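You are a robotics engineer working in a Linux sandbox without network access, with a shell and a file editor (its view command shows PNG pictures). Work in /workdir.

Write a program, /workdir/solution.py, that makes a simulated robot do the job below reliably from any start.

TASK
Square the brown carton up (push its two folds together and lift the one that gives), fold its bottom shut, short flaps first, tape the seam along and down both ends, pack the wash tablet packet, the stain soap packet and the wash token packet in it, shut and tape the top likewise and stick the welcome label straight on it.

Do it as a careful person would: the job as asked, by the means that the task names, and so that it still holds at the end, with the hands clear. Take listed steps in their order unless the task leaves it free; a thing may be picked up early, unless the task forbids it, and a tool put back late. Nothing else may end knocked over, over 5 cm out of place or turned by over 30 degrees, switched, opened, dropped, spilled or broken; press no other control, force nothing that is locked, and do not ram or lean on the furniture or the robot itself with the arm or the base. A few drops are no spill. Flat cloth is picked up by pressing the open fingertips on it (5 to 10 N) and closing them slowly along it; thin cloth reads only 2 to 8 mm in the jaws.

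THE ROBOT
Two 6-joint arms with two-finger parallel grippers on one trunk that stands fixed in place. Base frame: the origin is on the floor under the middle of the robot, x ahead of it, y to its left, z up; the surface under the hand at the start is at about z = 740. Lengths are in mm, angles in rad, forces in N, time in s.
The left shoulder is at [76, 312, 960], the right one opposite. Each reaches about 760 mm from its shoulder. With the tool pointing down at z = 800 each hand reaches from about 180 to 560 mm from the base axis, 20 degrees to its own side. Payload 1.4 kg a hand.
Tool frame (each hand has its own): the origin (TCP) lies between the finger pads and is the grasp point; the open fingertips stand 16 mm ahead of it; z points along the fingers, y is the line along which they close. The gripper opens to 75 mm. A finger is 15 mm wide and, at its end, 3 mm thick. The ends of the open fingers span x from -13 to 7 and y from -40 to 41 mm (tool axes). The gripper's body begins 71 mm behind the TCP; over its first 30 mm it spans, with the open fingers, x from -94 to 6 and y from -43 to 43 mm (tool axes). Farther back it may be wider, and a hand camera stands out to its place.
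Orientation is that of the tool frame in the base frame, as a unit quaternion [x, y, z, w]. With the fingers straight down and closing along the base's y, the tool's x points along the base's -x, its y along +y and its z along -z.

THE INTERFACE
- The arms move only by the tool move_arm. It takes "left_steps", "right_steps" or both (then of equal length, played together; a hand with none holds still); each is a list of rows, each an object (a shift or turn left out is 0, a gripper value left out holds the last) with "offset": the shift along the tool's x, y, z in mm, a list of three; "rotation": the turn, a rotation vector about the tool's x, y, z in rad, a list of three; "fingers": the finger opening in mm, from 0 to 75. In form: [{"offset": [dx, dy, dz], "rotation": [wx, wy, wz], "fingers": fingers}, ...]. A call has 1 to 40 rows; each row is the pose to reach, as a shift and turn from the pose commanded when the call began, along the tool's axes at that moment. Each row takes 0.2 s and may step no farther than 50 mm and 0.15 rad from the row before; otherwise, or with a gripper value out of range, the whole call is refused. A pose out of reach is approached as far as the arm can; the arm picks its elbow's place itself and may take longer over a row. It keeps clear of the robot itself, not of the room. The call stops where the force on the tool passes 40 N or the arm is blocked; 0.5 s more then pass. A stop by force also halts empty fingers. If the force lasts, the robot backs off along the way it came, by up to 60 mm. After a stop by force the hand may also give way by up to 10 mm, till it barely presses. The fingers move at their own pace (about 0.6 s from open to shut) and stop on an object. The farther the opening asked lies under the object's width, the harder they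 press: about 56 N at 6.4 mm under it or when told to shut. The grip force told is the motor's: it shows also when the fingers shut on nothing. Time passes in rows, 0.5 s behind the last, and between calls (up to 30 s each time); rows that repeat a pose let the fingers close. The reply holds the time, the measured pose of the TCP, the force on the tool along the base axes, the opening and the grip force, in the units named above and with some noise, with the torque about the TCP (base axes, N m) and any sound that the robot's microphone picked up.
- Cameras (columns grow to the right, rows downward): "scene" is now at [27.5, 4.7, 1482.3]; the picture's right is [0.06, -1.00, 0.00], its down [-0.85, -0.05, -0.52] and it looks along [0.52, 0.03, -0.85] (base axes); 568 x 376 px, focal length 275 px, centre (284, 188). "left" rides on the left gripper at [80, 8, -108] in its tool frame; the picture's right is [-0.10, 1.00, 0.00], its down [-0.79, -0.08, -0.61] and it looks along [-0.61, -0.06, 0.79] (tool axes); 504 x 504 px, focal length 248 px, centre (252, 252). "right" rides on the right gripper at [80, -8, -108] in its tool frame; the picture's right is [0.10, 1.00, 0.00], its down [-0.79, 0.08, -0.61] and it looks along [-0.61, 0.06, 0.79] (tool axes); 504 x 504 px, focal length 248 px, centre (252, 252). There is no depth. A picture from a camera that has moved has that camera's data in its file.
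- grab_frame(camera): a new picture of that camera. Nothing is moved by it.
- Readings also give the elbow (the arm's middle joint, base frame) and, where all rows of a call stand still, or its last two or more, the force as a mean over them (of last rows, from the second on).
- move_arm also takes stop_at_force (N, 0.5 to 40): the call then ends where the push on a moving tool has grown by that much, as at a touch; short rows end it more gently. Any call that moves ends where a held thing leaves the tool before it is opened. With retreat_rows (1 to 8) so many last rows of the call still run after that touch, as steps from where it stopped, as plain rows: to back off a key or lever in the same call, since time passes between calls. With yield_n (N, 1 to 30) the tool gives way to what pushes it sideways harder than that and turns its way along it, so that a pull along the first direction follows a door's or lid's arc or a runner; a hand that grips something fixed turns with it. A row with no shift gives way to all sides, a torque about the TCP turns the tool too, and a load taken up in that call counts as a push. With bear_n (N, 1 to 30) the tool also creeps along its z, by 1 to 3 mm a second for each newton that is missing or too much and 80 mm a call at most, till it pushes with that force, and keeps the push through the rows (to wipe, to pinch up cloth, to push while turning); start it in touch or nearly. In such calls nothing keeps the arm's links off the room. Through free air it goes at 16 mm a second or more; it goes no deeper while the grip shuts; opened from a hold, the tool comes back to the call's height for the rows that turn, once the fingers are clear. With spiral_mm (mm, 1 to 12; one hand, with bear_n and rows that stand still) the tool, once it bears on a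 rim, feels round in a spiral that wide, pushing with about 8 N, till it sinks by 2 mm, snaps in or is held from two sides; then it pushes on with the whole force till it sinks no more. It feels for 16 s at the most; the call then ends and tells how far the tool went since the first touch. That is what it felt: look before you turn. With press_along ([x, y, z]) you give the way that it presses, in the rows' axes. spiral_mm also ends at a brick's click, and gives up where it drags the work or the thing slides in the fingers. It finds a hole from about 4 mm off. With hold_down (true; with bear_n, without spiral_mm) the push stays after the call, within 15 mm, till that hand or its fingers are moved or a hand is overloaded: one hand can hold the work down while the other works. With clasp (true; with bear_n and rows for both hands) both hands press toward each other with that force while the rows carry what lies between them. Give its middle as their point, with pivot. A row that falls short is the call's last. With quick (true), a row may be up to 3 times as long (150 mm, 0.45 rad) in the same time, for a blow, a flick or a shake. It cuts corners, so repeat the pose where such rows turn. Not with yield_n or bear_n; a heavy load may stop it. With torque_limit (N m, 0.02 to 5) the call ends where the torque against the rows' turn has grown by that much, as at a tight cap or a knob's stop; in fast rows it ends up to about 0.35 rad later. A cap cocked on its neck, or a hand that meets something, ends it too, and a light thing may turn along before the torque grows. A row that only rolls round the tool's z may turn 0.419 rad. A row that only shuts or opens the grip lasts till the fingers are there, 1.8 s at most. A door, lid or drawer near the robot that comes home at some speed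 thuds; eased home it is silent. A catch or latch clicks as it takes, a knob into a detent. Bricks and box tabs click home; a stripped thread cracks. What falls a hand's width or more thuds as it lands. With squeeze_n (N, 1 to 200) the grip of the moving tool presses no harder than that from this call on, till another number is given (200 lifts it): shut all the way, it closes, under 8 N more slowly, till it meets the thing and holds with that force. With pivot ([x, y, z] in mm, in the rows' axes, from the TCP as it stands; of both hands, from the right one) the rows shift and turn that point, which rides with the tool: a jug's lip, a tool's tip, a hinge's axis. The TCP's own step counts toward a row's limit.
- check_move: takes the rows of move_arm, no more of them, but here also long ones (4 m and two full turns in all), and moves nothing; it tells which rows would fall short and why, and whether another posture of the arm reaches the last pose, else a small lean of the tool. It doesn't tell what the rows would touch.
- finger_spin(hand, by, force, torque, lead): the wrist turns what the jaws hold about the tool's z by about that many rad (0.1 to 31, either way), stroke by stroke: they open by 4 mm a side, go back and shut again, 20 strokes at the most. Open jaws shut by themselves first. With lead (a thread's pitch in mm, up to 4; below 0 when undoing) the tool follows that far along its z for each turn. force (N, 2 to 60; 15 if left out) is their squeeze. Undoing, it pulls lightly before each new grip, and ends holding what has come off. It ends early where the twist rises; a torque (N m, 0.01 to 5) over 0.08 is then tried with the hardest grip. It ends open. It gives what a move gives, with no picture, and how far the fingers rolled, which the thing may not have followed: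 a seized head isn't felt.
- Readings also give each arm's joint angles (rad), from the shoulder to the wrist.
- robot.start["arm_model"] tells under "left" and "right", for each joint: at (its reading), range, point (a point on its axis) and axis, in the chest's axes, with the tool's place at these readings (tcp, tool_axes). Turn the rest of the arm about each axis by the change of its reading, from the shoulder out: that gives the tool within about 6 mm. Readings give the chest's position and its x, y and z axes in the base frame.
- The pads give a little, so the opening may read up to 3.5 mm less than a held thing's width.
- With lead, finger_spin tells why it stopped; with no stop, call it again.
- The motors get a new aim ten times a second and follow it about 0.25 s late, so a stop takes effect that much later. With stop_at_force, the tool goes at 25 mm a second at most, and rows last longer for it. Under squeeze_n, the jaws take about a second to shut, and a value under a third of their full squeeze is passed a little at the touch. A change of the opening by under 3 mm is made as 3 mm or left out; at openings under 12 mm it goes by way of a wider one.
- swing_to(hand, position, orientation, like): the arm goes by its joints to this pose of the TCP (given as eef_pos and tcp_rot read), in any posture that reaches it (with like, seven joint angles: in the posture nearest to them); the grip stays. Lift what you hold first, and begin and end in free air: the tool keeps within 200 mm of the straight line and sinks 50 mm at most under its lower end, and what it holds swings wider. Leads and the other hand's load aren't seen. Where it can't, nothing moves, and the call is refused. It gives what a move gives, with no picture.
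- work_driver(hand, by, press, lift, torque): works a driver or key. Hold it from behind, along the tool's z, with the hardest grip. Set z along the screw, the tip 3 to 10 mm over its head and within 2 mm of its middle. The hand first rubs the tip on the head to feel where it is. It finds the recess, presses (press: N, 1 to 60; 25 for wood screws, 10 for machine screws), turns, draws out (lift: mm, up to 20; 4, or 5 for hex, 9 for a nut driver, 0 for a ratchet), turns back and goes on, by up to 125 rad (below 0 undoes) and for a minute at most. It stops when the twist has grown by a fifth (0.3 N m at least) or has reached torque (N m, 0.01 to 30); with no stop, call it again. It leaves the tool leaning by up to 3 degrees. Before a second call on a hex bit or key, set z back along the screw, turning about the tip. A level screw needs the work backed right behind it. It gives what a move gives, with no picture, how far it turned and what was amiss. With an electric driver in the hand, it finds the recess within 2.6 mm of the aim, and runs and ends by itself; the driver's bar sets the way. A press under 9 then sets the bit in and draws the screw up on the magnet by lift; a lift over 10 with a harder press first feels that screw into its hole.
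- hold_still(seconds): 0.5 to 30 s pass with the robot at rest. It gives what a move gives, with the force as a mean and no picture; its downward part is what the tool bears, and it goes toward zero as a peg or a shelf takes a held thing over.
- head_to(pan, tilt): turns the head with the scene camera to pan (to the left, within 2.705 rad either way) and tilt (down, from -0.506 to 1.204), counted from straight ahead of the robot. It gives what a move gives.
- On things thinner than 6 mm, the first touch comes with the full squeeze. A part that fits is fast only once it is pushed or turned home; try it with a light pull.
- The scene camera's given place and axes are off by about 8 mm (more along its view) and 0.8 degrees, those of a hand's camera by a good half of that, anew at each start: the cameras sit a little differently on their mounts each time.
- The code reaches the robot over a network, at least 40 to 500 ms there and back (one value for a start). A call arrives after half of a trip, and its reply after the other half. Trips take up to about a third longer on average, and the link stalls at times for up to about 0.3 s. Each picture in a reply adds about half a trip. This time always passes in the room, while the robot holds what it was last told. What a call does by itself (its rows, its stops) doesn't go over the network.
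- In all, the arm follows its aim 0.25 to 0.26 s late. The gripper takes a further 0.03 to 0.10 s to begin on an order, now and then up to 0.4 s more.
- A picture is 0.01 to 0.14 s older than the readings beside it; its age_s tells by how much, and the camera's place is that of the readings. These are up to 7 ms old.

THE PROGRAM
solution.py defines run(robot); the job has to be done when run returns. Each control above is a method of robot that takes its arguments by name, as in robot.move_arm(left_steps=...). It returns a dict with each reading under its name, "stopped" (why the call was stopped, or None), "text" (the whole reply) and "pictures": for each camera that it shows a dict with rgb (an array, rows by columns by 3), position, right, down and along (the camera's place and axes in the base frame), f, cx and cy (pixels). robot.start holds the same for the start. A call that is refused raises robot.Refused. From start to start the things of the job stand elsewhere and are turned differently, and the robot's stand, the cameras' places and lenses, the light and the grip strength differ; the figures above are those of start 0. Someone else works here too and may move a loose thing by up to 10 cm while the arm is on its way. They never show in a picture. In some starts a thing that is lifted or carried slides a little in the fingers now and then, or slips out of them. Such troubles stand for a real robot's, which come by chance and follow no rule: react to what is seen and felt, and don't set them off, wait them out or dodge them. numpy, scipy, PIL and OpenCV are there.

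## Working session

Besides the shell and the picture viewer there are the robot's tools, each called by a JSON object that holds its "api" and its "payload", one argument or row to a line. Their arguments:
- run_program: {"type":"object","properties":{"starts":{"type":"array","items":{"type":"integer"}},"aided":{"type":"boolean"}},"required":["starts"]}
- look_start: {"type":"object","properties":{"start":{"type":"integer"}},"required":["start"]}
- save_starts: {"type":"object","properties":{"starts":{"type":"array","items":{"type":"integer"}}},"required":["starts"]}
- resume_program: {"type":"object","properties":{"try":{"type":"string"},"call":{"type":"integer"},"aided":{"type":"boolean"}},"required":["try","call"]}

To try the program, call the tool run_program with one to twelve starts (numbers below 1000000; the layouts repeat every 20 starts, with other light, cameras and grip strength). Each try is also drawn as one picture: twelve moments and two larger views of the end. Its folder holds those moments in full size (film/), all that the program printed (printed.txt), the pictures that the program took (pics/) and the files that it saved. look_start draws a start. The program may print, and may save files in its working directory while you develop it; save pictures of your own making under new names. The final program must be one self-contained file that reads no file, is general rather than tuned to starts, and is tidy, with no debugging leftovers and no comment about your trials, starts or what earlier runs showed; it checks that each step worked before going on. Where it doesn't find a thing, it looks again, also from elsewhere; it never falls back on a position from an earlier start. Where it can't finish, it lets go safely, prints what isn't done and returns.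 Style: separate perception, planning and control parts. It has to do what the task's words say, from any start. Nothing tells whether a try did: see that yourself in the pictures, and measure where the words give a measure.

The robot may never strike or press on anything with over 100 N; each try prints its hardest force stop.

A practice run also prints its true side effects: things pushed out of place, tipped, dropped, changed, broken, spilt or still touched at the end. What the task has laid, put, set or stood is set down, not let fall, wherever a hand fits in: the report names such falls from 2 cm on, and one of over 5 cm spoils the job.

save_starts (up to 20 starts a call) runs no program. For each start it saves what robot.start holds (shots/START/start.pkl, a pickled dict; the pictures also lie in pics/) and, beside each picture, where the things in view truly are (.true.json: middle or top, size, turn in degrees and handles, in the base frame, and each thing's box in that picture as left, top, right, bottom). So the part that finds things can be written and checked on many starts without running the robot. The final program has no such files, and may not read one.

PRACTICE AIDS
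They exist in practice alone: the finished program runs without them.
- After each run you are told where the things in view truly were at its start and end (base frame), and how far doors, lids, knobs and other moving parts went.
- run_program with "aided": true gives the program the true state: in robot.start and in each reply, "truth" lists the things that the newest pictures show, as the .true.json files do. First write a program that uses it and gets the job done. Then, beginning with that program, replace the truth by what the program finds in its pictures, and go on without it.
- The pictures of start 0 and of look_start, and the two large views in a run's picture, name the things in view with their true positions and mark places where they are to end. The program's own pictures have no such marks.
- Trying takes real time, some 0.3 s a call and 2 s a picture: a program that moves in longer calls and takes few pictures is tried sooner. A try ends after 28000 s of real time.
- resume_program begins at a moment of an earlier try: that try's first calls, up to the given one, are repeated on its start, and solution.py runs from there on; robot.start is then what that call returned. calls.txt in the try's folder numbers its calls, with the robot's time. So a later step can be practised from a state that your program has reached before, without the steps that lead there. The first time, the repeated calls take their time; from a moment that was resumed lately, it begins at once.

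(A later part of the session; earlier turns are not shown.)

```bash
cd /workdir; cat src/b_arm.py src/c_things.py src/p_eyes.py
```

```text
# ======================================================================================================================
# Models: the arms
# ======================================================================================================================

DOWN = turn(EY, np.pi)
TIP = shift(0, 0, 16)                       # the fingertips in the tool frame
WRIST = np.array([-44, 0, -166.3])          # where the last two axes meet, in the tool frame
UPPER_ARM, FOREARM, FOREARM_BEND, WRIST_LINK = 264.0, np.hypot(245, 60), np.arctan2(60, 245), 74.0
JOINT_LOW = np.array([-2.583, -1.536, 0.035, -1.536, 0.035, -2.059])
JOINT_HIGH = np.array([3.019, 2.059, 3.054, 1.536, 3.107, 2.059])
JOINT_STIFFNESS = np.array([80, 80, 80, 10, 10, 10]) * 1000.0      # N mm / rad
OPEN = 75.0
NOTHING = np.zeros((0, 4))


def joint_margin(q):
    """How far (rad) a posture is from the joints' stops, from stretching the elbow and from folding the hand to the arm."""
    return np.min([np.minimum(q - JOINT_LOW, JOINT_HIGH - q).min(-1), (q[..., 2] - FOREARM_BEND - 0.25) / 2,
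                   3.7 - q[..., 2] - q[..., 3]], 0)


def within_limits(q, margin=0.02):
    q = np.clip(q, JOINT_LOW + margin, JOINT_HIGH - margin)
    q[..., 2] = np.maximum(q[..., 2], FOREARM_BEND + 0.15 + 3 * margin)
    return q


def finger_balls(opening):
    """Points on the two wedge-shaped fingers, in the tool frame."""
    level, back, thick = [-45, -42, -32, -27, -20, -5, 16], [-98, -98, -68, -58, -45, -28, -7], [36, 34, 28, 25, 20, 10, 3]
    rows = []
    for z in (16, 8, 0, -8, -17, -26, -34, -42):
        x0, t = np.interp(z, level, back), np.interp(z, level, thick)
        for x in np.linspace(x0, 7, int((7 - x0) / 20) + 2):
            rows += [(x, s * (opening / 2 + y), z, 0) for s in (-1, 1) for y in ((0, t) if opening > 8 else (t,))]
    return np.array(rows)


class Arm:
    """One arm: where its links lie for given joint readings, and what is known of its present state."""
    holding, grip = None, HERE      # the thing in its fingers, and the tool's pose in that thing's frame

    def __init__(self, name):
        self.name, self.side = name, 1 if name == "left" else -1
        self.base, self.zero = shift(60, 300 * self.side, 960), np.zeros(6)     # zero: true joint angles less readings
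        self.camera = np.eye(4)                                                 # the hand's camera in the tool frame
        self.q, self.width, self.other = np.zeros(6), OPEN, None

    def links(self, q):
        """Frames at the six joints and at the TCP."""
        s, q = self.side, np.moveaxis(q + self.zero, -1, 0)
        steps = [self.base @ turn(EZ, -s * q[0]), shift(20, 0, 0) @ turn(EY, q[1]),
                 shift(0, 0, UPPER_ARM) @ turn(EY, q[2] - np.pi / 2), shift(245, 0, 60) @ turn(EY, q[3] - np.pi / 2),
                 shift(0, 0, -WRIST_LINK) @ turn(EX, s * (q[4] - np.pi / 2)), turn(EZ, s * q[5]), DOWN @ shift(-WRIST)]
        return list(itertools.accumulate(steps, np.matmul))

    def pose(self, q=None):
        return self.links(self.q if q is None else q)[-1]

    def tip(self):
        return place(self.pose() @ TIP)

    def joints(self, T):
        """Joint readings for tool poses; the elbow is stretched where the arm is too short."""
        T = inv(self.base) @ T
        w = carry(T, WRIST)
        azimuth = np.arctan2(w[..., 1], w[..., 0])
        R = turn(EZ, -azimuth) @ T @ DOWN
        sway = np.arcsin(np.clip(-R[..., 1, 2], -1, 1))
        pitch, roll = np.arctan2(R[..., 0, 2], R[..., 2, 2]), np.arctan2(R[..., 1, 0], R[..., 1, 1])
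        out = np.hypot(w[..., 0], w[..., 1]) - 20 + WRIST_LINK * np.sin(pitch)
        up = w[..., 2] + WRIST_LINK * np.cos(pitch)
        bend = np.arccos(np.clip((out ** 2 + up ** 2 - UPPER_ARM ** 2 - FOREARM ** 2) / (2 * UPPER_ARM * FOREARM), -1, 1))
        shoulder = np.arctan2(out, up) - np.arctan2(FOREARM * np.sin(bend), UPPER_ARM + FOREARM * np.cos(bend))
        elbow, s = bend + FOREARM_BEND, self.side
        return np.stack([-s * azimuth, shoulder, elbow, wrap(pitch + np.pi - shoulder - elbow),
                         s * sway + np.pi / 2, s * roll], -1) - self.zero

    def emptied(self):
        """Whether what it should hold has slipped out of its fingers."""
        return self.holding is not None and self.width < self.holding.width - 7

    def margin(self, T):
        return joint_margin(self.joints(T))

    def strain(self, q, force, at):
        """By how much the soft joints give while the tool point `at` exerts the force."""
        links, s = self.links(q), self.side
        axes = np.stack([L[..., :3, :3] @ a for L, a in zip(links, [-s * EZ, EY, EY, EY, s * EX, s * EZ])], -2)
        levers = carry(links[6], at)[..., None, :] - np.stack([place(L) for L in links[:6]], -2)
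        return np.sum(axes * np.cross(levers, np.asarray(force, float)[..., None, :]), -1) / JOINT_STIFFNESS

    def sag(self, q):
        """By how much the joints give under the weight of what the hand holds."""
        return self.strain(q, self.holding.weight * EZ, place(inv(self.grip))) if self.holding else 0.0

    def pressing(self, T, force, at=place(TIP)):
        """The command under which the arm rests at T while its tool point `at` exerts the force."""
        q = self.joints(T)
        return self.pose(q + self.strain(q, force, at))

    def hand_balls(self, opening=None, load=None):
        """Fingers, rack, motor, camera and load as rows of x, y, z, radius in the tool frame."""
        opening = self.width if opening is None else opening
        if load is None:
            load = carry_balls(inv(self.grip), self.holding.hull()) if self.holding else NOTHING
        half = 31 + 0.375 * opening
        rack = [(x, y, -58, 16) for x in np.linspace(-82, -9, 4) for y in np.linspace(-half, half, 5)]
        body = [(x, y, -86, 16) for x in (-78, -44, -10) for y in (-26, 0, 26)]
        motor = [(-44, 0, z, 31) for z in np.linspace(-100, -170, 4)]
        camera = [(x, 8 * self.side, z, r) for x, z, r in ((84, -120, 22), (56, -112, 14), (32, -104, 14), (10, -100, 14))]
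        return np.r_[finger_balls(opening), rack + body + motor + camera, load]

    def balls(self, q=None, hand=None):
        """Hand, wrist, forearm and upper arm in a posture, as balls in the base frame."""
        links = self.links(self.q if q is None else q)
        upper = np.array([(0, 0, z, 40) for z in (165, 215)], float)
        forearm = np.array([(x, 0, 60 * min(1, x / 70), 36) for x in (0, 60, 120, 180, 245)])
        wrist = np.array([(0, 0, 0, 42), (35, 0, -40, 34), (50, 0, -74, 33), (78, 0, -74, 33)], float)
        return np.concatenate([carry_balls(links[6], self.hand_balls() if hand is None else hand),
                               carry_balls(links[3], wrist), carry_balls(links[2], forearm), carry_balls(links[1], upper)], -2)

    def hiding(self):
        """Balls that cover all of the arm that may be in a camera's way."""
        links, balls = self.links(self.q), self.balls()
        upper = np.array([(0, 0, z, 44) for z in np.linspace(-20, UPPER_ARM, 8)])
        fore = np.array([(x, 0, 60 * min(1, x / 70), 40) for x in (30, 90, 150, 210)])
        balls[:, 3] = np.maximum(balls[:, 3] + 4, 11)
        return np.r_[balls, carry_balls(links[1], upper), carry_balls(links[2], fore)]


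# ======================================================================================================================
# Models: the things of the job
# ======================================================================================================================

TABLE = 740.0
LONG, SHORT, BOARD, FLAP = 220.0, 150.0, 3.0, 75.0          # the carton's walls and flaps
LONG_HINGE, SHORT_HINGE = 50.7, 46.7                        # the flaps' creases, from the middle of the walls
ON_FLAPS, ON_BOTTOM = LONG_HINGE + FLAP + 0.7, LONG_HINGE + 2.0     # height of the middle of a standing carton
FLOOR = BOARD / 2 - SHORT_HINGE                             # its inside floor, from that middle


def carton_blocks(pose, corner=np.pi / 2, upper=0, lower=0):
    """Walls and flaps of the carton, whose frame has x along the seam and z along the tube.

    `corner` is the angle between its walls; `upper` and `lower` tell how far the flaps are folded in, going round
    from the long one at +y to the short one at +x.
    """
    c, s = SHORT / 2 * np.cos(corner), SHORT / 2 * np.sin(corner)
    folds = np.array([[-LONG / 2 - c, s, 0], [LONG / 2 - c, s, 0], [LONG / 2 + c, -s, 0], [-LONG / 2 + c, -s, 0]])
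    blocks = []
    for i in range(4):
        a, b = folds[i], folds[(i + 1) % 4]
        length, hinge = np.linalg.norm(b - a), (LONG_HINGE, SHORT_HINGE)[i % 2]
        wall = pose @ frame((a + b) / 2, EZ, b - a) @ shift(0, BOARD / 2, 0)
        blocks.append(Block(wall, (length, BOARD, 2 * hinge), "wall"))
        for up, angles, end in ((1, upper, "upper"), (-1, lower, "lower")):
            flap = wall @ shift(0, 0, up * hinge) @ turn(EX, up * np.resize(angles, 4)[i]) @ shift(0, 0, up * (FLAP / 2 + 0.7))
            blocks.append(Block(flap, (length - 6, BOARD, FLAP), end + " flap"))
    return blocks


ROBOT_BLOCKS = [Block(shift(0, 0, 725), (310, 870, 250), "trunk"), Block(shift(-55, 0, 1150), (100, 90, 700), "neck"),
                Block(shift(55, 300, 925), (100, 100, 160), "shoulder"), Block(shift(55, -300, 925), (100, 100, 160), "shoulder")]
TABLE_BLOCK = Block(shift(700, 0, TABLE - 50), (1100, 2000, 100), "table")


class Thing:
    """A thing that rests on the table: its visible blocks, their colours and the height of its frame."""
    doubt = ()          # how uncertain the numbers of its shape are, if it has any
    red_parts = 0       # so many of its first parts may look like the table
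    weight = width = 0.0

    def __init__(self, name, level, colours, parts, bulk=None, period=np.pi):
        self.name, self.level, self.colours, self.period = name, level, colours, period
        self.parts, self.bulk = parts, bulk or parts        # parts are fitted to pictures; bulk is kept clear of
        self.size = 2 * parts[0].half

    def outline(self, pose, change=()):
        return [b.carried(pose) for b in self.parts]

    def blocks(self, pose):
        return [b.carried(pose) for b in self.bulk]

    def balls(self):
        return np.concatenate([b.balls(35) for b in self.bulk])

    def hull(self):
        """Balls that stand for it while it is carried."""
        return self.balls()

    def reshape(self, change):
        """Take over a change of shape that a fit has found."""


class Carton(Thing):
    """The carton. Its frame lies on the table under its middle, with x along the long walls."""
    name, level, colours, period = "carton", TABLE, ["card", "tape"], np.pi

    def __init__(self, stance="lying", corner=2, upper=0):
        self.stance = stance                                        # "lying", "on flaps", "on end" or "on bottom"
        self.shape = np.r_[corner, np.resize(upper, 4)] * DEG       # angle between the walls, folds of the upper flaps
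        self.doubt = np.full(5, 1e-3)

    def expect(self, corner=None, long=None, short=None):
        """Note what angles a step should have left, each as (degrees, give or take)."""
        for where, told in (([0], corner), ([1, 3], long), ([2, 4], short)):
            if told:
                self.shape[where], self.doubt[where] = told[0] * DEG, told[1] * DEG

    def middle(self, corner=None):
        """Its own frame (x along the seam, z along the tube) from the frame on the table."""
        if self.stance == "lying":
            return shift(0, 0, BOARD + SHORT / 2 * np.sin(self.shape[0] if corner is None else corner)) @ turn(EX, -np.pi / 2)
        if self.stance == "on end":
            return shift(FLAP / 2, 0, LONG / 2 + BOARD) @ turn(EY, np.pi / 2)
        return shift(0, 0, ON_FLAPS if self.stance == "on flaps" else ON_BOTTOM)

    def outline(self, pose, change=()):
        shape = self.shape + (change if len(change) else 0)
        return carton_blocks(pose @ self.middle(shape[0]), shape[0], shape[1:], np.pi / 2 * (self.stance == "on bottom"))

    def reshape(self, change):
        self.shape, self.doubt = self.shape + change, np.minimum(self.doubt, 3 * DEG)

    def flat(self):
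        return self.shape[0] < 12 * DEG

    blocks = outline
    parts = bulk = property(lambda self: self.outline(np.eye(4)))


class Packet(Thing):
    weight, squeeze = 1.0, 14.0

    def __init__(self, name, colour, size):
        super().__init__(name, TABLE + size[2] / 2, [colour], [Block(np.eye(4), size)])
        self.width, self.opening = size[1], min(OPEN, size[1] + 22)

    def rolled(self):
        """The same packet lying on its next long side."""
        return Packet(self.name, self.colours[0], self.size[[0, 2, 1]])


TABLETS, SOAP, TOKENS = PACKETS = [Packet("wash tablet packet", "blue", (88, 54, 36)), Packet("stain soap packet", "green", (84, 50, 30)),
                                   Packet("wash token packet", "yellow", (62, 34, 30))]
LEAFLET = Thing("leaflet", TABLE, ["white"], [Block(turn(EY, 29.5 * DEG) @ shift(2, 0, 152), (4, 420, 304))], period=2 * np.pi)
LEAFLET.bulk = [Block(turn(EY, 29.5 * DEG) @ shift(30, 0, 152), (60, 420, 304))]

# The label's frame has y along its length, toward the back of the feeder over whose front it hangs.
LABEL = Thing("label", TABLE + 75, ["white"], [Block(np.eye(4), (76, 114, 0.6))])
FEEDER_BLOCK = Block(shift(0, 26, -38), (120, 118, 75))
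LABEL.bulk = LABEL.parts + [FEEDER_BLOCK]
PEELED = Thing("peeled label", TABLE + ON_BOTTOM + LONG_HINGE + 2, ["white"], LABEL.parts)


class Gun(Thing):
    """The tape gun. Its frame lies at the middle of its outline: x toward the head, y toward the side of the roll."""
    weight, squeeze, width, opening, red_parts = 4.7, 200.0, 22.0, 60.0, 2
    handle_top = [(x, -16, 15) for x in range(-140, -45, 8)]

    def __init__(self):
        handle, roll = Block(shift(-92, -16, 0), (120, self.width, 30)), shift(35, 10, 0)
        rim = [Block(roll @ turn(EZ, k * np.pi / 10) @ shift(46.5, 0, 0), (15, 16.4, 48)) for k in range(20)]
        super().__init__("tape gun", TABLE + 29, ["tape", "red"], [handle, Block(roll, (68, 68, 44))] + rim,
                         [handle, Block(roll, (100, 100, 56)), Block(shift(110, -32, 0), (78, 60, 58))], 2 * np.pi)

    def hull(self):
        return np.array([(x, -18, 0, 17) for x in (-140, -110, -80)]
                        + [(35 + 28 * np.cos(a), 10 + 28 * np.sin(a), 0, 30) for a in np.arange(8) * np.pi / 4]
                        + [(x, y, z, 14) for x, y in ((135, -48), (112, -24), (85, -40), (85, -5)) for z in (-15, 15)])


GUN, ROLLER, ROLLER_RADIUS = Gun(), np.array([135, -48, 0.0]), 12.0


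class Eyes:
    """Takes the pictures that perception needs and keeps the scene up to date."""

    def __init__(self, control, carton):
        self.control, self.scene, self.carton = control, control.scene, carton
        self.views = []         # those of the latest glance

    def survey(self):
        """Look at the table from many postures, calibrate the arms and cameras by that, and find all things."""
        control, scene = self.control, self.scene
        self.stand_back(rest_pose, OPEN)
        control.note(control.robot.head_to(pan=0, tilt=1.05))
        overview = control.view()
        hand_views, postures = {arm: [] for arm in control.arms}, {arm: [] for arm in control.arms}
        for arm in control.arms:
            for q in survey_postures(arm, scene):
                control.travel(arm, arm.pose(q))
                hand_views[arm].append(control.view(arm))
                postures[arm].append(arm.q)
            control.travel(arm, rest_pose(arm))
        camera, errors, agreement = calibrate([overview], hand_views, postures)
        if agreement < 0.25:
            raise Trouble("the cameras' pictures do not agree with each other")
        overview.put(overview.pose @ camera)
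        for arm in control.arms:
            vars(arm).update(vars(adjusted(arm, errors[arm])))
            for view, q in zip(hand_views[arm], postures[arm]):
                view.put(arm.pose(q) @ arm.camera)
        views = hand_views[control.left] + hand_views[control.right]
        scene.table = find_table(overview)
        marks = {thing: find([overview], thing, scene.table) for thing in [self.carton] + PACKETS}
        common, camera, _ = level_frame(overview, views, {thing: found[0] for thing, found in marks.items() if found})
        for arm in control.arms:
            arm.base = common @ arm.base
        for view in views:
            view.put(common @ view.pose)
        overview.put(common @ overview.pose @ camera)
        control.scene_camera, scene.table = overview.pose, find_table(overview)
        scene.unseen = scene.sides(scene.table[:, 1].min(), scene.table[:, 1].max())
        for thing in [LEAFLET, LABEL, GUN, self.carton] + PACKETS:
            if not any(self.update(thing, [first] + [v for v in [overview] + views if v is not first]) for first in [overview] + views):
                raise Trouble("the %s is not to be found" % thing.name)

    def stand_back(self, where, opening=None):
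        """Take both hands to their places; the higher one goes first, unless the other is in its way."""
        first, second = sorted(self.control.arms, key=lambda arm: -arm.tip()[2])
        for arm, excuses in ((first, [Trouble]), (second, []), (first, [])):
            if np.linalg.norm(place(where(arm)) - place(arm.pose())) > 40:
                with contextlib.suppress(*excuses):
                    self.control.travel(arm, where(arm), None if arm.holding else opening)

    def update(self, thing, views):
        """Fit one thing to the views. False if they do not show it."""
        scene = self.scene
        behind, last = scene.outlines([thing]), scene.poses.get(thing)
        found = find(views, thing, scene.table, behind, last)
        mark = found[2] if found else 1.5
        if thing in PACKETS and mark < 1.8:
            rolled = thing.rolled()
            better = find(views, rolled, scene.table, behind, None if last is None else shift(0, 0, rolled.level - thing.level) @ last)
            if better and better[2] > mark + 0.15:
                found = better
                vars(thing).update(vars(rolled))
        if found:
            scene.poses[thing] = found[0]
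            thing.reshape(found[1])
        return bool(found)

    def glance(self, thing, arms):
        """Look for a thing with the scene camera and with some hands, as they stand."""
        self.views = [self.control.view()] + [self.control.view(arm) for arm in arms]
        return self.update(thing, self.views)

    def gauge_grip(self, arm):
        """See how the thing in a hand sits between its pads now."""
        thing, arm.holding = arm.holding, None      # so that it is not taken to hide itself
        views = [self.control.view(), self.control.view(arm)]
        arm.holding, arm.grip = thing, seen_grip(views, thing, arm.pose(), arm.grip)

    def tell_stance(self):
        """Find the carton whose one seam is taped, and see which way up it is."""
        scene, carton = self.scene, self.carton
        self.stand_back(watch_pose)
        views = [self.control.view()] + [self.control.view(arm) for arm in self.control.arms]
        shape, scene.poses[carton] = half_shut(views, scene.table, scene.outlines([carton]), facing_ahead(scene.poses[carton]))
        vars(carton).update(vars(shape))

    def review(self):
        """Find anew the small things that are no longer where they were seen last. Returns them."""
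        scene, view = self.scene, self.control.view()
        moved = [thing for thing in PACKETS + [GUN] if thing in scene.poses and gone(view, thing, scene.poses[thing], scene.outlines([thing]))]
        for thing in moved:
            self.locate(thing)
        return moved

    def confirm(self, thing, arms):
        """Look again at a thing that has just been handled."""
        if not self.glance(thing, arms):
            self.locate(thing)

    def locate(self, thing):
        """Get the arms out of the way and find a thing; look from other places if that fails."""
        arms = [arm for arm in self.control.arms if not arm.holding]
        for where in (watch_pose, rest_pose) if thing is self.carton else (rest_pose, watch_pose):
            self.stand_back(where)
            if self.glance(thing, arms if where is watch_pose else []):
                return self.scene.poses[thing]
        for arm in arms:
            for q in survey_postures(arm, self.scene, 3):
                self.control.travel(arm, arm.pose(q))
                if self.glance(thing, [arm]):
                    return self.scene.poses[thing]
            self.control.travel(arm, rest_pose(arm))
        raise Trouble("the %s is not to be found" % thing.name)
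```

```bash
cd /workdir/dev; cat t_fl2.py; cat t_lb.py; cat base.py | head -80; cat go.sh d.sh l.sh; ls
```

```text
from base import *
def show(run,poses):
    J=load_job(glob.glob(f'/workdir/runs/{run}/ck_6-tape*')[0],None)[0]; c=J.carton; c.stance='on flaps'; c.expect(corner=(90,1),long=(90,1),short=(90,1)); c.shape[1:]=np.pi/2
    for (x,y,a),res in poses:
        pose=flat_pose(x,y,TABLE,a*DEG); J.scene.poses[c]=pose; out=[]
        for m in clasp_moves(J.arms,c,pose,nearest_like(J.stations.flipping,pose),np.pi)[0]:
            mark,w=m.best(HERE,J.around(c)); P=m.paths[w]; n0=-m.arm.side*pose[:3,1]; n1=-m.arm.side*J.stations.flipping[:3,1]
            out+=[m.arm.name[0],'%.2f'%mark,(inv(P[2])[:3,:3]@n0*100).round(),(inv(P[-3])[:3,:3]@n1*100).round()]
        print(run,xyy(J.stations.flipping),(x,y,a),res,*out)
show('099_start18',[((390,36,-18),'ok')]); show('099_start21',[((383,34,-17),'ok')]); show('099_start20',[((384,25,-18),'no'),((383,25,-20),'no'),((385,21,-17),'ok')])
show('099_start19',[((384,30,-10),'no'),((385,38,-7),'no'),((373,-14,20),'no'),((387,31,14),'no'),((391,32,17),'no'),((400,-60,45),'part')])
import sys; sys.argv=['x']; __name__='x'
exec(open('p4.py').read())
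for st in map(int,os.environ['S'].split()):
    try: J=job_of(st)
    except FileNotFoundError: print(st,'no data'); continue
    J.eyes.stand_back(rest_pose,OPEN)
    c=J.carton; J.stations=Stations(J.scene,J.arms,c)
    c.stance='on bottom'; c.expect(corner=(90,1),long=(90,1),short=(90,1)); J.scene.poses[c]=J.stations.lengthwise['on bottom']
    for p in PACKETS: J.scene.poses.pop(p,None)
    t0=time.time(); spot,roll=labelling_spot(J.arms,c,J.scene); t0=time.time()-t0
    print(st,'label',xyy(J.scene.poses[LABEL]),xyy(J.stations.lengthwise['on bottom']),xyy(spot),roll,'%.2f'%label_spot(J.arms,spot@c.middle(),roll,J.around(c))[0],'peel',['%.2f'%peeling_move(J.right,r).best(J.scene.poses[LABEL],J.around(c,LABEL))[0] for r in ROLLS],'%.0fs'%t0,flush=True)
import glob,sys,pickle
exec(''.join(open(f).read() for f in sorted(glob.glob('/workdir/src/[a-y]_*.py')))+open('/workdir/dev/dbg.py').read()); DRY[0]=True
def draw(view,blocks,behind=(),k=1,col=(0,255,0),im=None):
    if im is None: im=cv2.resize(view.raw[...,::-1],None,fx=k,fy=k,interpolation=cv2.INTER_CUBIC)
    o=Outline(view,view.pose,blocks,behind,2,spacing=4)
    for p,f in zip(o.pixels,o.free): cv2.circle(im,tuple(((p+.5)*k-.5).round().astype(int).tolist()),1 if k>1.5 else 0,col if f else (255,0,255),-1)
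    return im
def mont(I,cols,f='/tmp/a.png'):
    h=max(i.shape[0] for i in I); w=max(i.shape[1] for i in I); I=[np.pad(i,((0,h-i.shape[0]),(0,w-i.shape[1]),(0,0))) for i in I]; I+=[I[0]*0]*(-len(I)%cols)
    cv2.imwrite(f,np.vstack([np.hstack(I[i:i+cols]) for i in range(0,len(I),cols)]))
def survey_data(st):
    d=pickle.load(open(sorted(glob.glob(f'/workdir/runs/*_start{st}/data.pkl'))[-1],'rb')); arms=[Arm('left'),Arm('right')]
    for a in arms: a.camera=d['mount'][a.name]
    d['truth']={**tdict(__import__('lay').truth(st).values()),**d['truth']}
    return d,arms
def views_of(d,arms,cam=np.eye(4)):
    V={'scene':[],'left':[],'right':[]}
    for s in d['shots']:
        for a in arms: a.q=s['q'][a.name]
        a=[a for a in arms if a.name==s['cam']]
        V[s['cam']].append(View(s['pic'],a[0].pose()@a[0].camera if a else told_pose(s['pic'])@cam,np.concatenate([a.hiding() for a in arms])))
    return V
def true_blocks(t):
    T,W,_=carton_from_truth(t)
    return carton_blocks(T,W*DEG)+[Block(true_pose(v),v['size'],n) for n,v in t.items() if 'packet' in n]
import json
def pic(f):
    d=json.load(open(f.replace('.png','.json'))); d=d.get('camera',d) if isinstance(d.get('camera'),dict) else d
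    return dict(d,rgb=cv2.imread(f)[...,::-1])
def view_of(job,f):
    c=job.control; p=pic(f); n=f.split('_')[-1][:-4]
    if n=='scene': return View(p,c.scene_camera,np.concatenate([a.hiding() for a in c.arms]))
    a=getattr(c,n); a.q=c.nominal[a].joints(told_pose(p)@inv(c.nominal[a].camera))
    return View(p,a.pose()@a.camera,np.concatenate([a.hiding() for a in c.arms]))
def ck_views(f):
    """job and the last views (scene, hands) taken with the arms as they stand at a checkpoint"""
    job=load_job(f,None)[0]; d=os.path.dirname(f); n=int(f.rsplit('_',1)[1][:-4]); c=job.control
    F=sorted(glob.glob(d+'/pics/*.png'),key=lambda s:int(os.path.basename(s).split('_')[0]))
    calls=[int(l.split()[0]) for l in open(d+'/calls.txt') if 'grab_frame' in l]; calls=calls[-len(F):]
    F=[p for p,k in zip(F[-len(calls):],calls) if k<=n]; i=max(k for k,p in enumerate(F) if 'scene' in p)
    V=[view_of(job,p) for p in F[i:][::-1]][::-1]
    return job,V
#!/bin/bash
# go.sh [number of steps] [experiment file]: development build
cd /workdir/dev; (cat extra.py $2; echo "STOP[0]=${1:-None}") > x0.py; ./mk.sh x0.py
#!/bin/bash
# d.sh "steps" starts...: dry runs on two cores
S="$1"; shift; printf '%s\n' "$@" | OMP_NUM_THREADS=1 OPENBLAS_NUM_THREADS=1 xargs -P2 -I{} sh -c "python3 /workdir/dev/p4.py '$S' {} 2>&1 | tail -${N:-8} | paste -s | tr -s ' \t' ' ' | cut -c1-${W:-330}" | sort -k2 -n
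#!/bin/bash
# l.sh [regex] [run glob]: log of the latest run
R=$(ls -d /workdir/runs/${2:-*} | tail -1); grep -E "${1:-.}" $R/log.txt | grep -v -E '^\s+[~^]+$' | cut -c1-${W:-190}; cp $R/film.png /tmp/f.png
base.py
c1.py
crop.py
d.sh
dbg.py
e1.py
e2.py
ed.py
extra.py
g1.py
g2.py
ge.sh
go.sh
k
k1.py
k2.py
l.sh
last.sh
lay.py
mk.sh
mont.py
old
p1.py
p2.py
p3.py
p4.py
r.sh
sq_stats.py
steps.bak
steps.txt
t.py
t9.py
t_as.py
t_cal.py
t_fg.py
t_fl.py
t_fl2.py
t_g4.py
t_g5.py
t_g6.py
t_g7.py
t_g8.py
t_gap.py
t_gap2.py
t_gap3.py
t_gun.py
t_gun2.py
t_gun3.py
t_in.py
t_lb.py
t_lb2.py
t_lf.py
t_lf2.py
t_rg.py
t_st.py
t_tip.py
v1.py
v2.py
v3.py
v4.py
v5.py
v6.py
v7.py
v8.py
v9.py
x0.py
x1.py
```

```bash
cd /workdir/dev; cat p4.py; cat dbg.py; ls -d /workdir/runs/*/ | tail -30 | xargs -n1 basename | paste -s; ls /workdir/runs/*/ck_6-tape* | head -30
```

```text
exec(open('/workdir/dev/base.py').read())
import lay
_take=Worker.take
def _t(s,arm,thing,pose):
    w=thing.width; thing.width=0
    try: _take(s,arm,thing,pose)
    finally: thing.width=w; s.control.robot._r.w[arm.name]=w; arm.width=w
Worker.take=_t; Arm.sag=lambda s,q:0; Contact.command=lambda s,g,f=None:g; Contact.learn=lambda s,g=0:0
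Arm.pressing=lambda s,T,f,at=None:T
Stroke.heard=lambda s,k:0 if k=='snap' else CALLS[0]
short_flaps_in=shows_inside=lambda *a:True; long_flap_fold=lambda *a:46*DEG; sighted=lambda *a:None; colour_share=lambda *a:0; gone=lambda *a:False
likeliest=lambda v,c,*a:c[1]; seam_taped=lambda *a:sys._getframe(1).f_code.co_name!='turn_over'; find=lambda v,t,tb,b,last:(last,0,2)
_cl=Job.clasp; FL=[0]
def cl(s,goal,spin): _cl(s,goal,spin); FL[0]|=spin>0
Job.clasp=cl; half_shut=lambda v,t,b,last:(Carton('on bottom',90) if FL[0] else Carton('on flaps',90,90),last)
seen_grip=lambda v,t,h,g:g
_lf=Job.lift_fold
def lf(s,h):
    sp=np.linalg.norm; _lf(s,h)
    s.carton.expect(corner=(76,10)); return 0
Job.lift_fold=lf
def job_of(st):
    J=Job(Spy(Fake(shot(st)))); S=J.scene; t=tdict(lay.truth(st).values())
    for f in glob.glob('/workdir/dev/k/known%d.pkl'%st): t={**pickle.load(open(f,'rb')),**t}
    f=sorted(glob.glob(f'/workdir/runs/*_start{st}/ck_survey*.pkl')+glob.glob(f'/workdir/runs/*_start{st}/ck_1-find*.pkl'))
    if f:
        O=load_job(f[-1],None)[0]; S.table=O.scene.table; S.poses={(J.carton if isinstance(k,Carton) else k):v for k,v in O.scene.poses.items()}
    else:
        V,t=pickle.load(open(f'/workdir/dev/k/v{st}.pkl','rb')); S.table=find_table(V['scene'][0])
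        S.poses=true_things(t); S.poses[J.carton]=moved_to(true_pose(t['carton']),carry(true_pose(t['carton']),[75,0,-2]))
    S.unseen=S.sides(S.table[:,1].min(),S.table[:,1].max())
    if S.poses[LABEL][0,1]<0: S.poses[LABEL]=S.poses[LABEL]@turn(EZ,np.pi)
    J.eyes.update=lambda *a:True; J.control.view=lambda a=None:None
    return J
if __name__=='__main__':
  for st in map(int,sys.argv[2:]):
    J=job_of(st); print('\n==',st,end=' '); J.eyes.stand_back(rest_pose,OPEN)
    for name,step in J.steps()[1:int(sys.argv[1])]:
        t0=time.time()
        try: step()
        except Trouble as e:
            import traceback; print('  FAIL',name,e,'<'.join(f.name for f in traceback.extract_tb(e.__traceback__)[::-1] if f.name!='g')); break
        if time.time()-t0>15: print('  ',name,'%.0fs'%(time.time()-t0))
        if name=='tape the bottom': print('   gun',*[xyy(T) for T in J.taken_from[GUN]])
        if name=='make room': print('  ',*[xyy(J.scene.poses[p]) for p in PACKETS])
    print('   calls',CALLS[0]); CALLS[0]=0
# ---------------- development aids ----------------
import pickle,glob,sys,os,time
np.set_printoptions(precision=1,suppress=True,linewidth=220)
_LOG=[]; CALLS=[0]; STATE={}; DRY=[False]
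def log(*a):
    if DRY[0] and a[0]=='  roll': return
    if not _LOG: _LOG.append(open('log.txt','w') if not DRY[0] else sys.stdout)
    _LOG[0].write(' '.join(str(x) for x in a)+'\n'); _LOG[0].flush()
_play=Control.play
def _logged(s,rows,fingers=None,**o):
    n=len(s.sounds); ok=_play(s,rows,fingers,**o)
    if not DRY[0] or os.environ.get('V'):
      for a in rows:
        log('   #%d t%.0f'%(CALLS[0],s.reply['time']),a.name[0],a.tip().round().astype(int),'lag',(a.tip()-place(rows[a][-1]@TIP)).round().astype(int),'F',np.round(s.reply[a.name+'_ft_force']).astype(int),'w',a.width,'m%.2f'%joint_margin(a.q),*[(k,v) for k,v in s.reply.items() if 'heard' in k or 'sound' in k])
      T,W,fl=carton_from_truth(s.robot.truth,STATE.get('W',2)); STATE['W']=W
      if T is not None:
        m='      box %s z%.0f tilt%.0f up%.0f W%.0f %s'%(xyy(T),T[2,3],np.degrees(np.arccos(min(1,np.abs(T[2,:3]).max()))),np.degrees(np.arccos(np.clip(T[2,2],-1,1))),W,flaps(fl))
        if m!=STATE.get('m'): log(m)
        STATE['m']=m
    if s.halted: log('   HALT',s.halted,'gap %.0f'%ball_gap(s.left.balls(),s.right.balls()))
    if not DRY[0]:
      for a in rows:
        if a.holding and a.holding is not PEELED:
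          P=true_things(s.robot.truth).get(a.holding); t=s.robot.truth.get(NAMES.get(a.holding.name,a.holding.name))
          if t: log('      held err',np.subtract(t['centre'],place(a.pose()@inv(a.grip))),'yaw',t['yaw'],'tilt',t.get('tilt'))
      for k,v in s.robot.truth.items():
        if 'strip' in k or ('tape' in k and 'gun' not in k):
          m='      T %s %s'%(k,{a:b for a,b in v.items() if a not in('name','box')})
          if m!=STATE.get(k): log(m)
          STATE[k]=m
    return ok
Control.play=_logged
def tdict(tr): return {t['name'].replace('brown carton ','').replace('brown ',''):t for t in tr}
class Spy:
    def __init__(s,robot): s._r=robot; s.start=robot.start; s.Refused=robot.Refused; s.truth={}; s.known={}; s.recent={}; s.take(robot.start)
    def fresh(s): return s.recent
    def take(s,r): s.truth=tdict(r.get('truth',[])); s.known.update(s.truth); s.last=r
    def __getattr__(s,n):
        f=getattr(s._r,n)
        def g(**k):
            r=f(**k); CALLS[0]+=1; s.take(r)
            if n=='grab_frame':
                if getattr(s,'moved',1) and k['camera']=='scene': s.recent={}; s.moved=0
                s.recent.update(s.truth)
            else: s.moved=1
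            return r
        return g
def carton_from_truth(t,Wd=90):
    for n,k in(('left wall',0),('right wall',0),('back wall',1)):
        if n in t: Wd=180-t[n]['now'] if k else t[n]['now']; break
    fl={n:v['now'] for n,v in t.items() if 'flap' in n}
    c,s=75*np.cos(np.radians(Wd)),75*np.sin(np.radians(Wd)); K=np.array([[-110-c,s,0],[110-c,s,0],[110+c,-s,0],[-110+c,-s,0]]); a_=[];b_=[]
    for i,w in enumerate(['front','right','back','left']):
        a,b=K[i],K[(i+1)%4]; n=np.cross(EZ,unit(b-a)); m=(a+b)/2+1.5*n; h=46.7 if i%2 else 50.7
        k='carton' if i==0 else w+' wall'
        if k in t: a_.append(m); b_.append(t[k]['centre'])
        for e,en in((1,'top'),(-1,'bottom')):
            k=f'{w} {en} flap'
            if k in t:
                an=np.radians(fl[k]); pv=m+e*h*EZ; a_+=[pv,pv+38.2*(e*EZ*np.cos(an)-n*np.sin(an))]; b_+=[t[k]['pivot'],t[k]['centre']]
    if len(a_)<4: return None,Wd,fl
    a_=np.array(a_);b_=np.array(b_); R=Rotation.align_vectors(b_-b_.mean(0),a_-a_.mean(0))[0].as_matrix(); T=shift(b_.mean(0)-R@a_.mean(0)); T[:3,:3]=R
    return T,Wd,fl
def true_pose(v): return flat_pose(*v['centre'],v['yaw']*DEG)
class Fake:
    """kinematic stand-in for dry runs"""
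    class Refused(Exception): pass
    def __init__(s,start):
        s.A={h:Arm(h) for h in('left','right')}; s.P={h:s.A[h].pose(np.delete(start[h+'_joint angles'],2)) for h in s.A}; s.w={h:start[h+'_width'] for h in s.A}; s.t=0; s.start=start; s.pics=start['pictures']
        s.M={h:inv(s.P[h])@told_pose(s.pics[h]) for h in s.A}
    def reply(s):
        r=dict(time=s.t,stopped=None,text='',pictures={'scene':s.pics['scene']})
        for h in s.A:
            C=s.P[h]@s.M[h]; r['pictures'][h]=dict(s.pics[h],position=place(C),right=C[:3,0],down=C[:3,1],along=C[:3,2])
            r.update({h+'_eef_pos':place(s.P[h]),h+'_tcp_rot':Rotation.from_matrix(s.P[h][:3,:3]).as_quat(),h+'_width':s.w[h],h+'_ft_force':np.zeros(3),h+'_finger_force':0})
        return r
    def move_arm(s,**k):
        for h in s.A:
            rows=k.get(h+'_steps')
            if not rows: continue
            P=np.array([s.P[h]]+[s.P[h]@shift(r['offset'])@turn(r['rotation'],1.) for r in rows]); d,a=gap_between(P[:-1],P[1:])
            assert d.max()<=50 and a.max()<=.15,(d.max(),a.max())
            m=s.A[h].margin(P[1:])
            if m.min()<-.03: log('   !! margin',h,m.min().round(2),s.A[h].joints(P[1:])[m.argmin()].round(2).tolist(),sys._getframe(5).f_code.co_name,sys._getframe(5).f_lineno)
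            s.P[h]=P[-1]; s.w[h]=rows[-1].get('fingers',s.w[h]); n=len(rows)
        s.t+=.2*n+.6; return s.reply()
    def swing_to(s,hand,position,orientation,like):
        s.P[hand]=shift(position); s.P[hand][:3,:3]=Rotation.from_quat(orientation).as_matrix(); return s.reply()
    def grab_frame(s,camera): return s.reply()
    def hold_still(s,seconds): return s.reply()
    def head_to(s,**k): return s.reply()
def shot(st): return pickle.load(open(f'/workdir/shots/{st}/start.pkl','rb'))
NAMES={'label':'welcome label','tape gun':'red tape gun'}
def true_things(t):
    P={}
    for th in PACKETS+[LABEL,GUN]:
        n=NAMES.get(th.name,th.name)
        if n in t: P[th]=true_pose(t[n])
    if 'leaflet' in t: P[LEAFLET]=moved_to(true_pose(t['leaflet'])@turn(EZ,np.pi/2),carry(true_pose(t['leaflet']),[0,-97,-133]))
    return P
def perr(a,b,per=2*np.pi): return np.r_[(place(a)-place(b))[:2],wrap(yaw_of(a)-yaw_of(b),per)/DEG]
def xyy(T): return np.r_[place(T)[:2],yaw_of(T)/DEG].round().astype(int)
def flaps(fl): return ' '.join('%s=%.0f'%(''.join(w[0] for w in n.split()[:2]).upper(),a) for n,a in sorted(fl.items()) if abs(a)>1.5)
_update=Eyes.update; _find=find
def find(*a,**k):
    r=_find(*a,**k); STATE['mark']=r[2] if r else 0; return r
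def _upd(s,thing,views):
    ok=_update(s,thing,views); t=s.control.robot.fresh(); P=s.scene.poses.get(thing); out=['SEE #%d'%CALLS[0],thing.name,'%.2f'%STATE['mark'],xyy(P) if ok else 'LOST']
    if thing is s.carton:
        out.append((thing.shape/DEG).round().astype(int)); T,W,fl=carton_from_truth(t,thing.shape[0]/DEG)
        if T is not None: out+=['err',perr(P,T,np.pi) if ok else xyy(T),'z%.0f'%T[2,3],'W%.0f'%W,flaps(fl)]
    elif thing in true_things(t) and ok: out+=['err',perr(P,true_things(t)[thing],thing.period)]
    log(*out); return ok
Eyes.update=_upd
GLOBALS=dict(TABLETS=TABLETS,SOAP=SOAP,TOKENS=TOKENS,LEAFLET=LEAFLET,LABEL=LABEL,GUN=GUN,PEELED=PEELED); CLASSES={k:v for k,v in globals().items() if isinstance(v,type)}
class Pk(pickle.Pickler):
    def persistent_id(s,o):
        if isinstance(o,Spy): return 'robot'
        if isinstance(o,type) and CLASSES.get(o.__name__) is o: return 'c:'+o.__name__
        for k,v in GLOBALS.items():
            if o is v: return k
def load_job(f,robot):
    class Up(pickle.Unpickler):
        def persistent_load(s,k): return robot if k=='robot' else CLASSES[k[2:]] if k[:2]=='c:' else GLOBALS[k]
    return Up(open(f,'rb')).load()
def save_job(job,name):
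    if DRY[0]: return
    job.control.reply={k:v for k,v in job.control.reply.items() if k not in('pictures','arm_model')}
    Pk(open('ck_%s_%d.pkl'%(name,CALLS[0]),'wb')).dump((job,CALLS[0],job.control.robot.known)); log('CK',name,CALLS[0])
def begin(robot):
    """a new job, or the one saved at the moment that is resumed"""
    robot=Spy(robot); r=robot.start
    if r['time']<1: return Job(robot),None
    st=os.getcwd().split('_')[-1]
    C=[]
    for f in sorted(glob.glob('/workdir/runs/*_%s/ck_*.pkl'%st),key=os.path.getmtime)[::-1][:120]:
        try: job,n,known=load_job(f,robot)
        except Exception as e: continue
        p=job.control.reply; d=sum(np.linalg.norm(np.subtract(p[k],r[k])) for k in('left_eef_pos','right_eef_pos'))
        C.append((round(abs(p['time']-r['time'])/1.5)+round(d/1.5),len(C),f,p['time'],d))
    log('time',r['time'],[(c[0],c[3],round(c[4],1)) for c in sorted(C)[:3]])
    f=min(C)[2]; job,n,known=load_job(f,robot); CALLS[0]=n; robot.known={**known,**robot.known}; log('RESUMED',f); job.control.note(r)
    return job,os.path.basename(f)[3:].rsplit('_',1)[0]
def print(*a,**k):
    if DRY[0]: __import__('builtins').print(*a,**k)
    else: log('PRINT',*a); __import__('builtins').print(*a,**k)
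def _stepped(name,ck):
    f=getattr(Job,name)
    def g(s,*a):
        if not DRY[0]: log('STEP',name,*[getattr(x,'name','') for x in a])
        r=f(s,*a)
        if ck: checkpoint(s,name)
        return r
    setattr(Job,name,g)
def checkpoint(job,name):
    if not DRY[0]: job.control.note(job.control.robot.hold_still(seconds=.5)); v=job.eyes.views; job.eyes.views=[]; save_job(job,name); job.eyes.views=v
for n in 'slide_flat true_up fold_short_flaps fold_long_flap fetch_gun turn_by_flap shift_shut peel_label'.split(): _stepped(n,1)
for n in 'lift_fold tip_up clasp park drag_packet carry_low hold_flaps_down lay_strip put_back lower_in lay_label smooth_label recover'.split(): _stepped(n,0)
_gg=Eyes.gauge_grip
def _g(s,arm):
    g=arm.grip; _gg(s,arm); e=inv(g)@arm.grip
    if not DRY[0]: log('GRIP',place(e),'%.1f'%(rotvec(e)[1]/DEG),'tilt %.1f'%(np.arccos((arm.pose()@inv(arm.grip))[2,2])/DEG),'true',s.control.robot.recent.get('red tape gun',{}).get('tilt'))
Eyes.gauge_grip=_g
_ts=Eyes.tell_stance
def _t2(s):
    _ts(s)
    if not DRY[0]:
        T=carton_from_truth(s.control.robot.fresh())[0]; log('STANCE',s.carton.stance,xyy(s.scene.poses[s.carton]),T is not None and (place(T),T[2,2].round(2)))
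Eyes.tell_stance=_t2
_roll=Stroke.roll
def _r(s,along,up,slope,push=(0,0),**k):
    n=len(s.control.sounds)
    try: _roll(s,along,up,slope,push,**k)
    finally: log('  roll',s.at(),np.round((along,up,slope)),push,s.control.sounds[n:])
Stroke.roll=_r
_T=Trouble.__init__
def _ti(s,*a):
    import traceback
    _T(s,*a)
    if not DRY[0] or os.environ.get('V'): log('RAISE',*a,' < '.join('%s:%d'%(f.name,f.lineno) for f in traceback.extract_stack()[-2::-1] if f.name not in('g','_logged','_upd','_r'))[:150])
Trouble.__init__=_ti
STOP=[None]; AFTER={}
def run(robot):
    job,done=begin(robot); steps=job.steps(); job.eyes.views=[]
    job.n=getattr(job,'n',0)
    while job.n<len(steps):
        name=steps[job.n][0]; log('==== STEP',name,'#%d'%CALLS[0]); t0=time.process_time()
        def step(f=steps[job.n][1]):
            try: f()
            except Trouble: raise
            except Exception as e:
                import traceback; log('FAIL',name,''.join(traceback.format_exception(e)[-6:])); raise
        try:
            if not job.attempt(name,step): break
            if name in AFTER: AFTER[name](job)
        except Exception as e:
            import traceback; log('FAIL',name,''.join(traceback.format_exception(e)[-6:])); return
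        job.n+=1; checkpoint(job,'%d-%s'%(job.n,name.split()[0])); log('   cpu %.0f'%(time.process_time()-t0))
        if job.n==STOP[0]: return
    job.withdraw(); print('Not done: '+steps[job.n][0] if job.n<len(steps) else 'Done.')
    job.control.view(); log('FINAL',{k:(v['centre'],v.get('yaw')) for k,v in job.control.robot.truth.items() if 'label' in k or 'packet' in k or 'gun' in k or k=='carton'})
088_start12	089_start12	090_start10	090_start11	090_start13	090_start14	091_start13	092_start11	092_start15	093_start15	093_start16	093_start17	094_start10	094_start17	095_start17	096_start17	097_start17	098_start18	098_start19	098_start21	098_start22	099_start18	099_start19	099_start20	099_start21	100_start20	101_start20	102_start20	103_start20	104_start20
/workdir/runs/094_start17/ck_6-tape_466.pkl
/workdir/runs/098_start19/ck_6-tape_356.pkl
/workdir/runs/098_start21/ck_6-tape_383.pkl
/workdir/runs/098_start22/ck_6-tape_446.pkl
/workdir/runs/099_start18/ck_6-tape_354.pkl
/workdir/runs/099_start19/ck_6-tape_357.pkl
/workdir/runs/099_start20/ck_6-tape_407.pkl
/workdir/runs/099_start21/ck_6-tape_387.pkl
```

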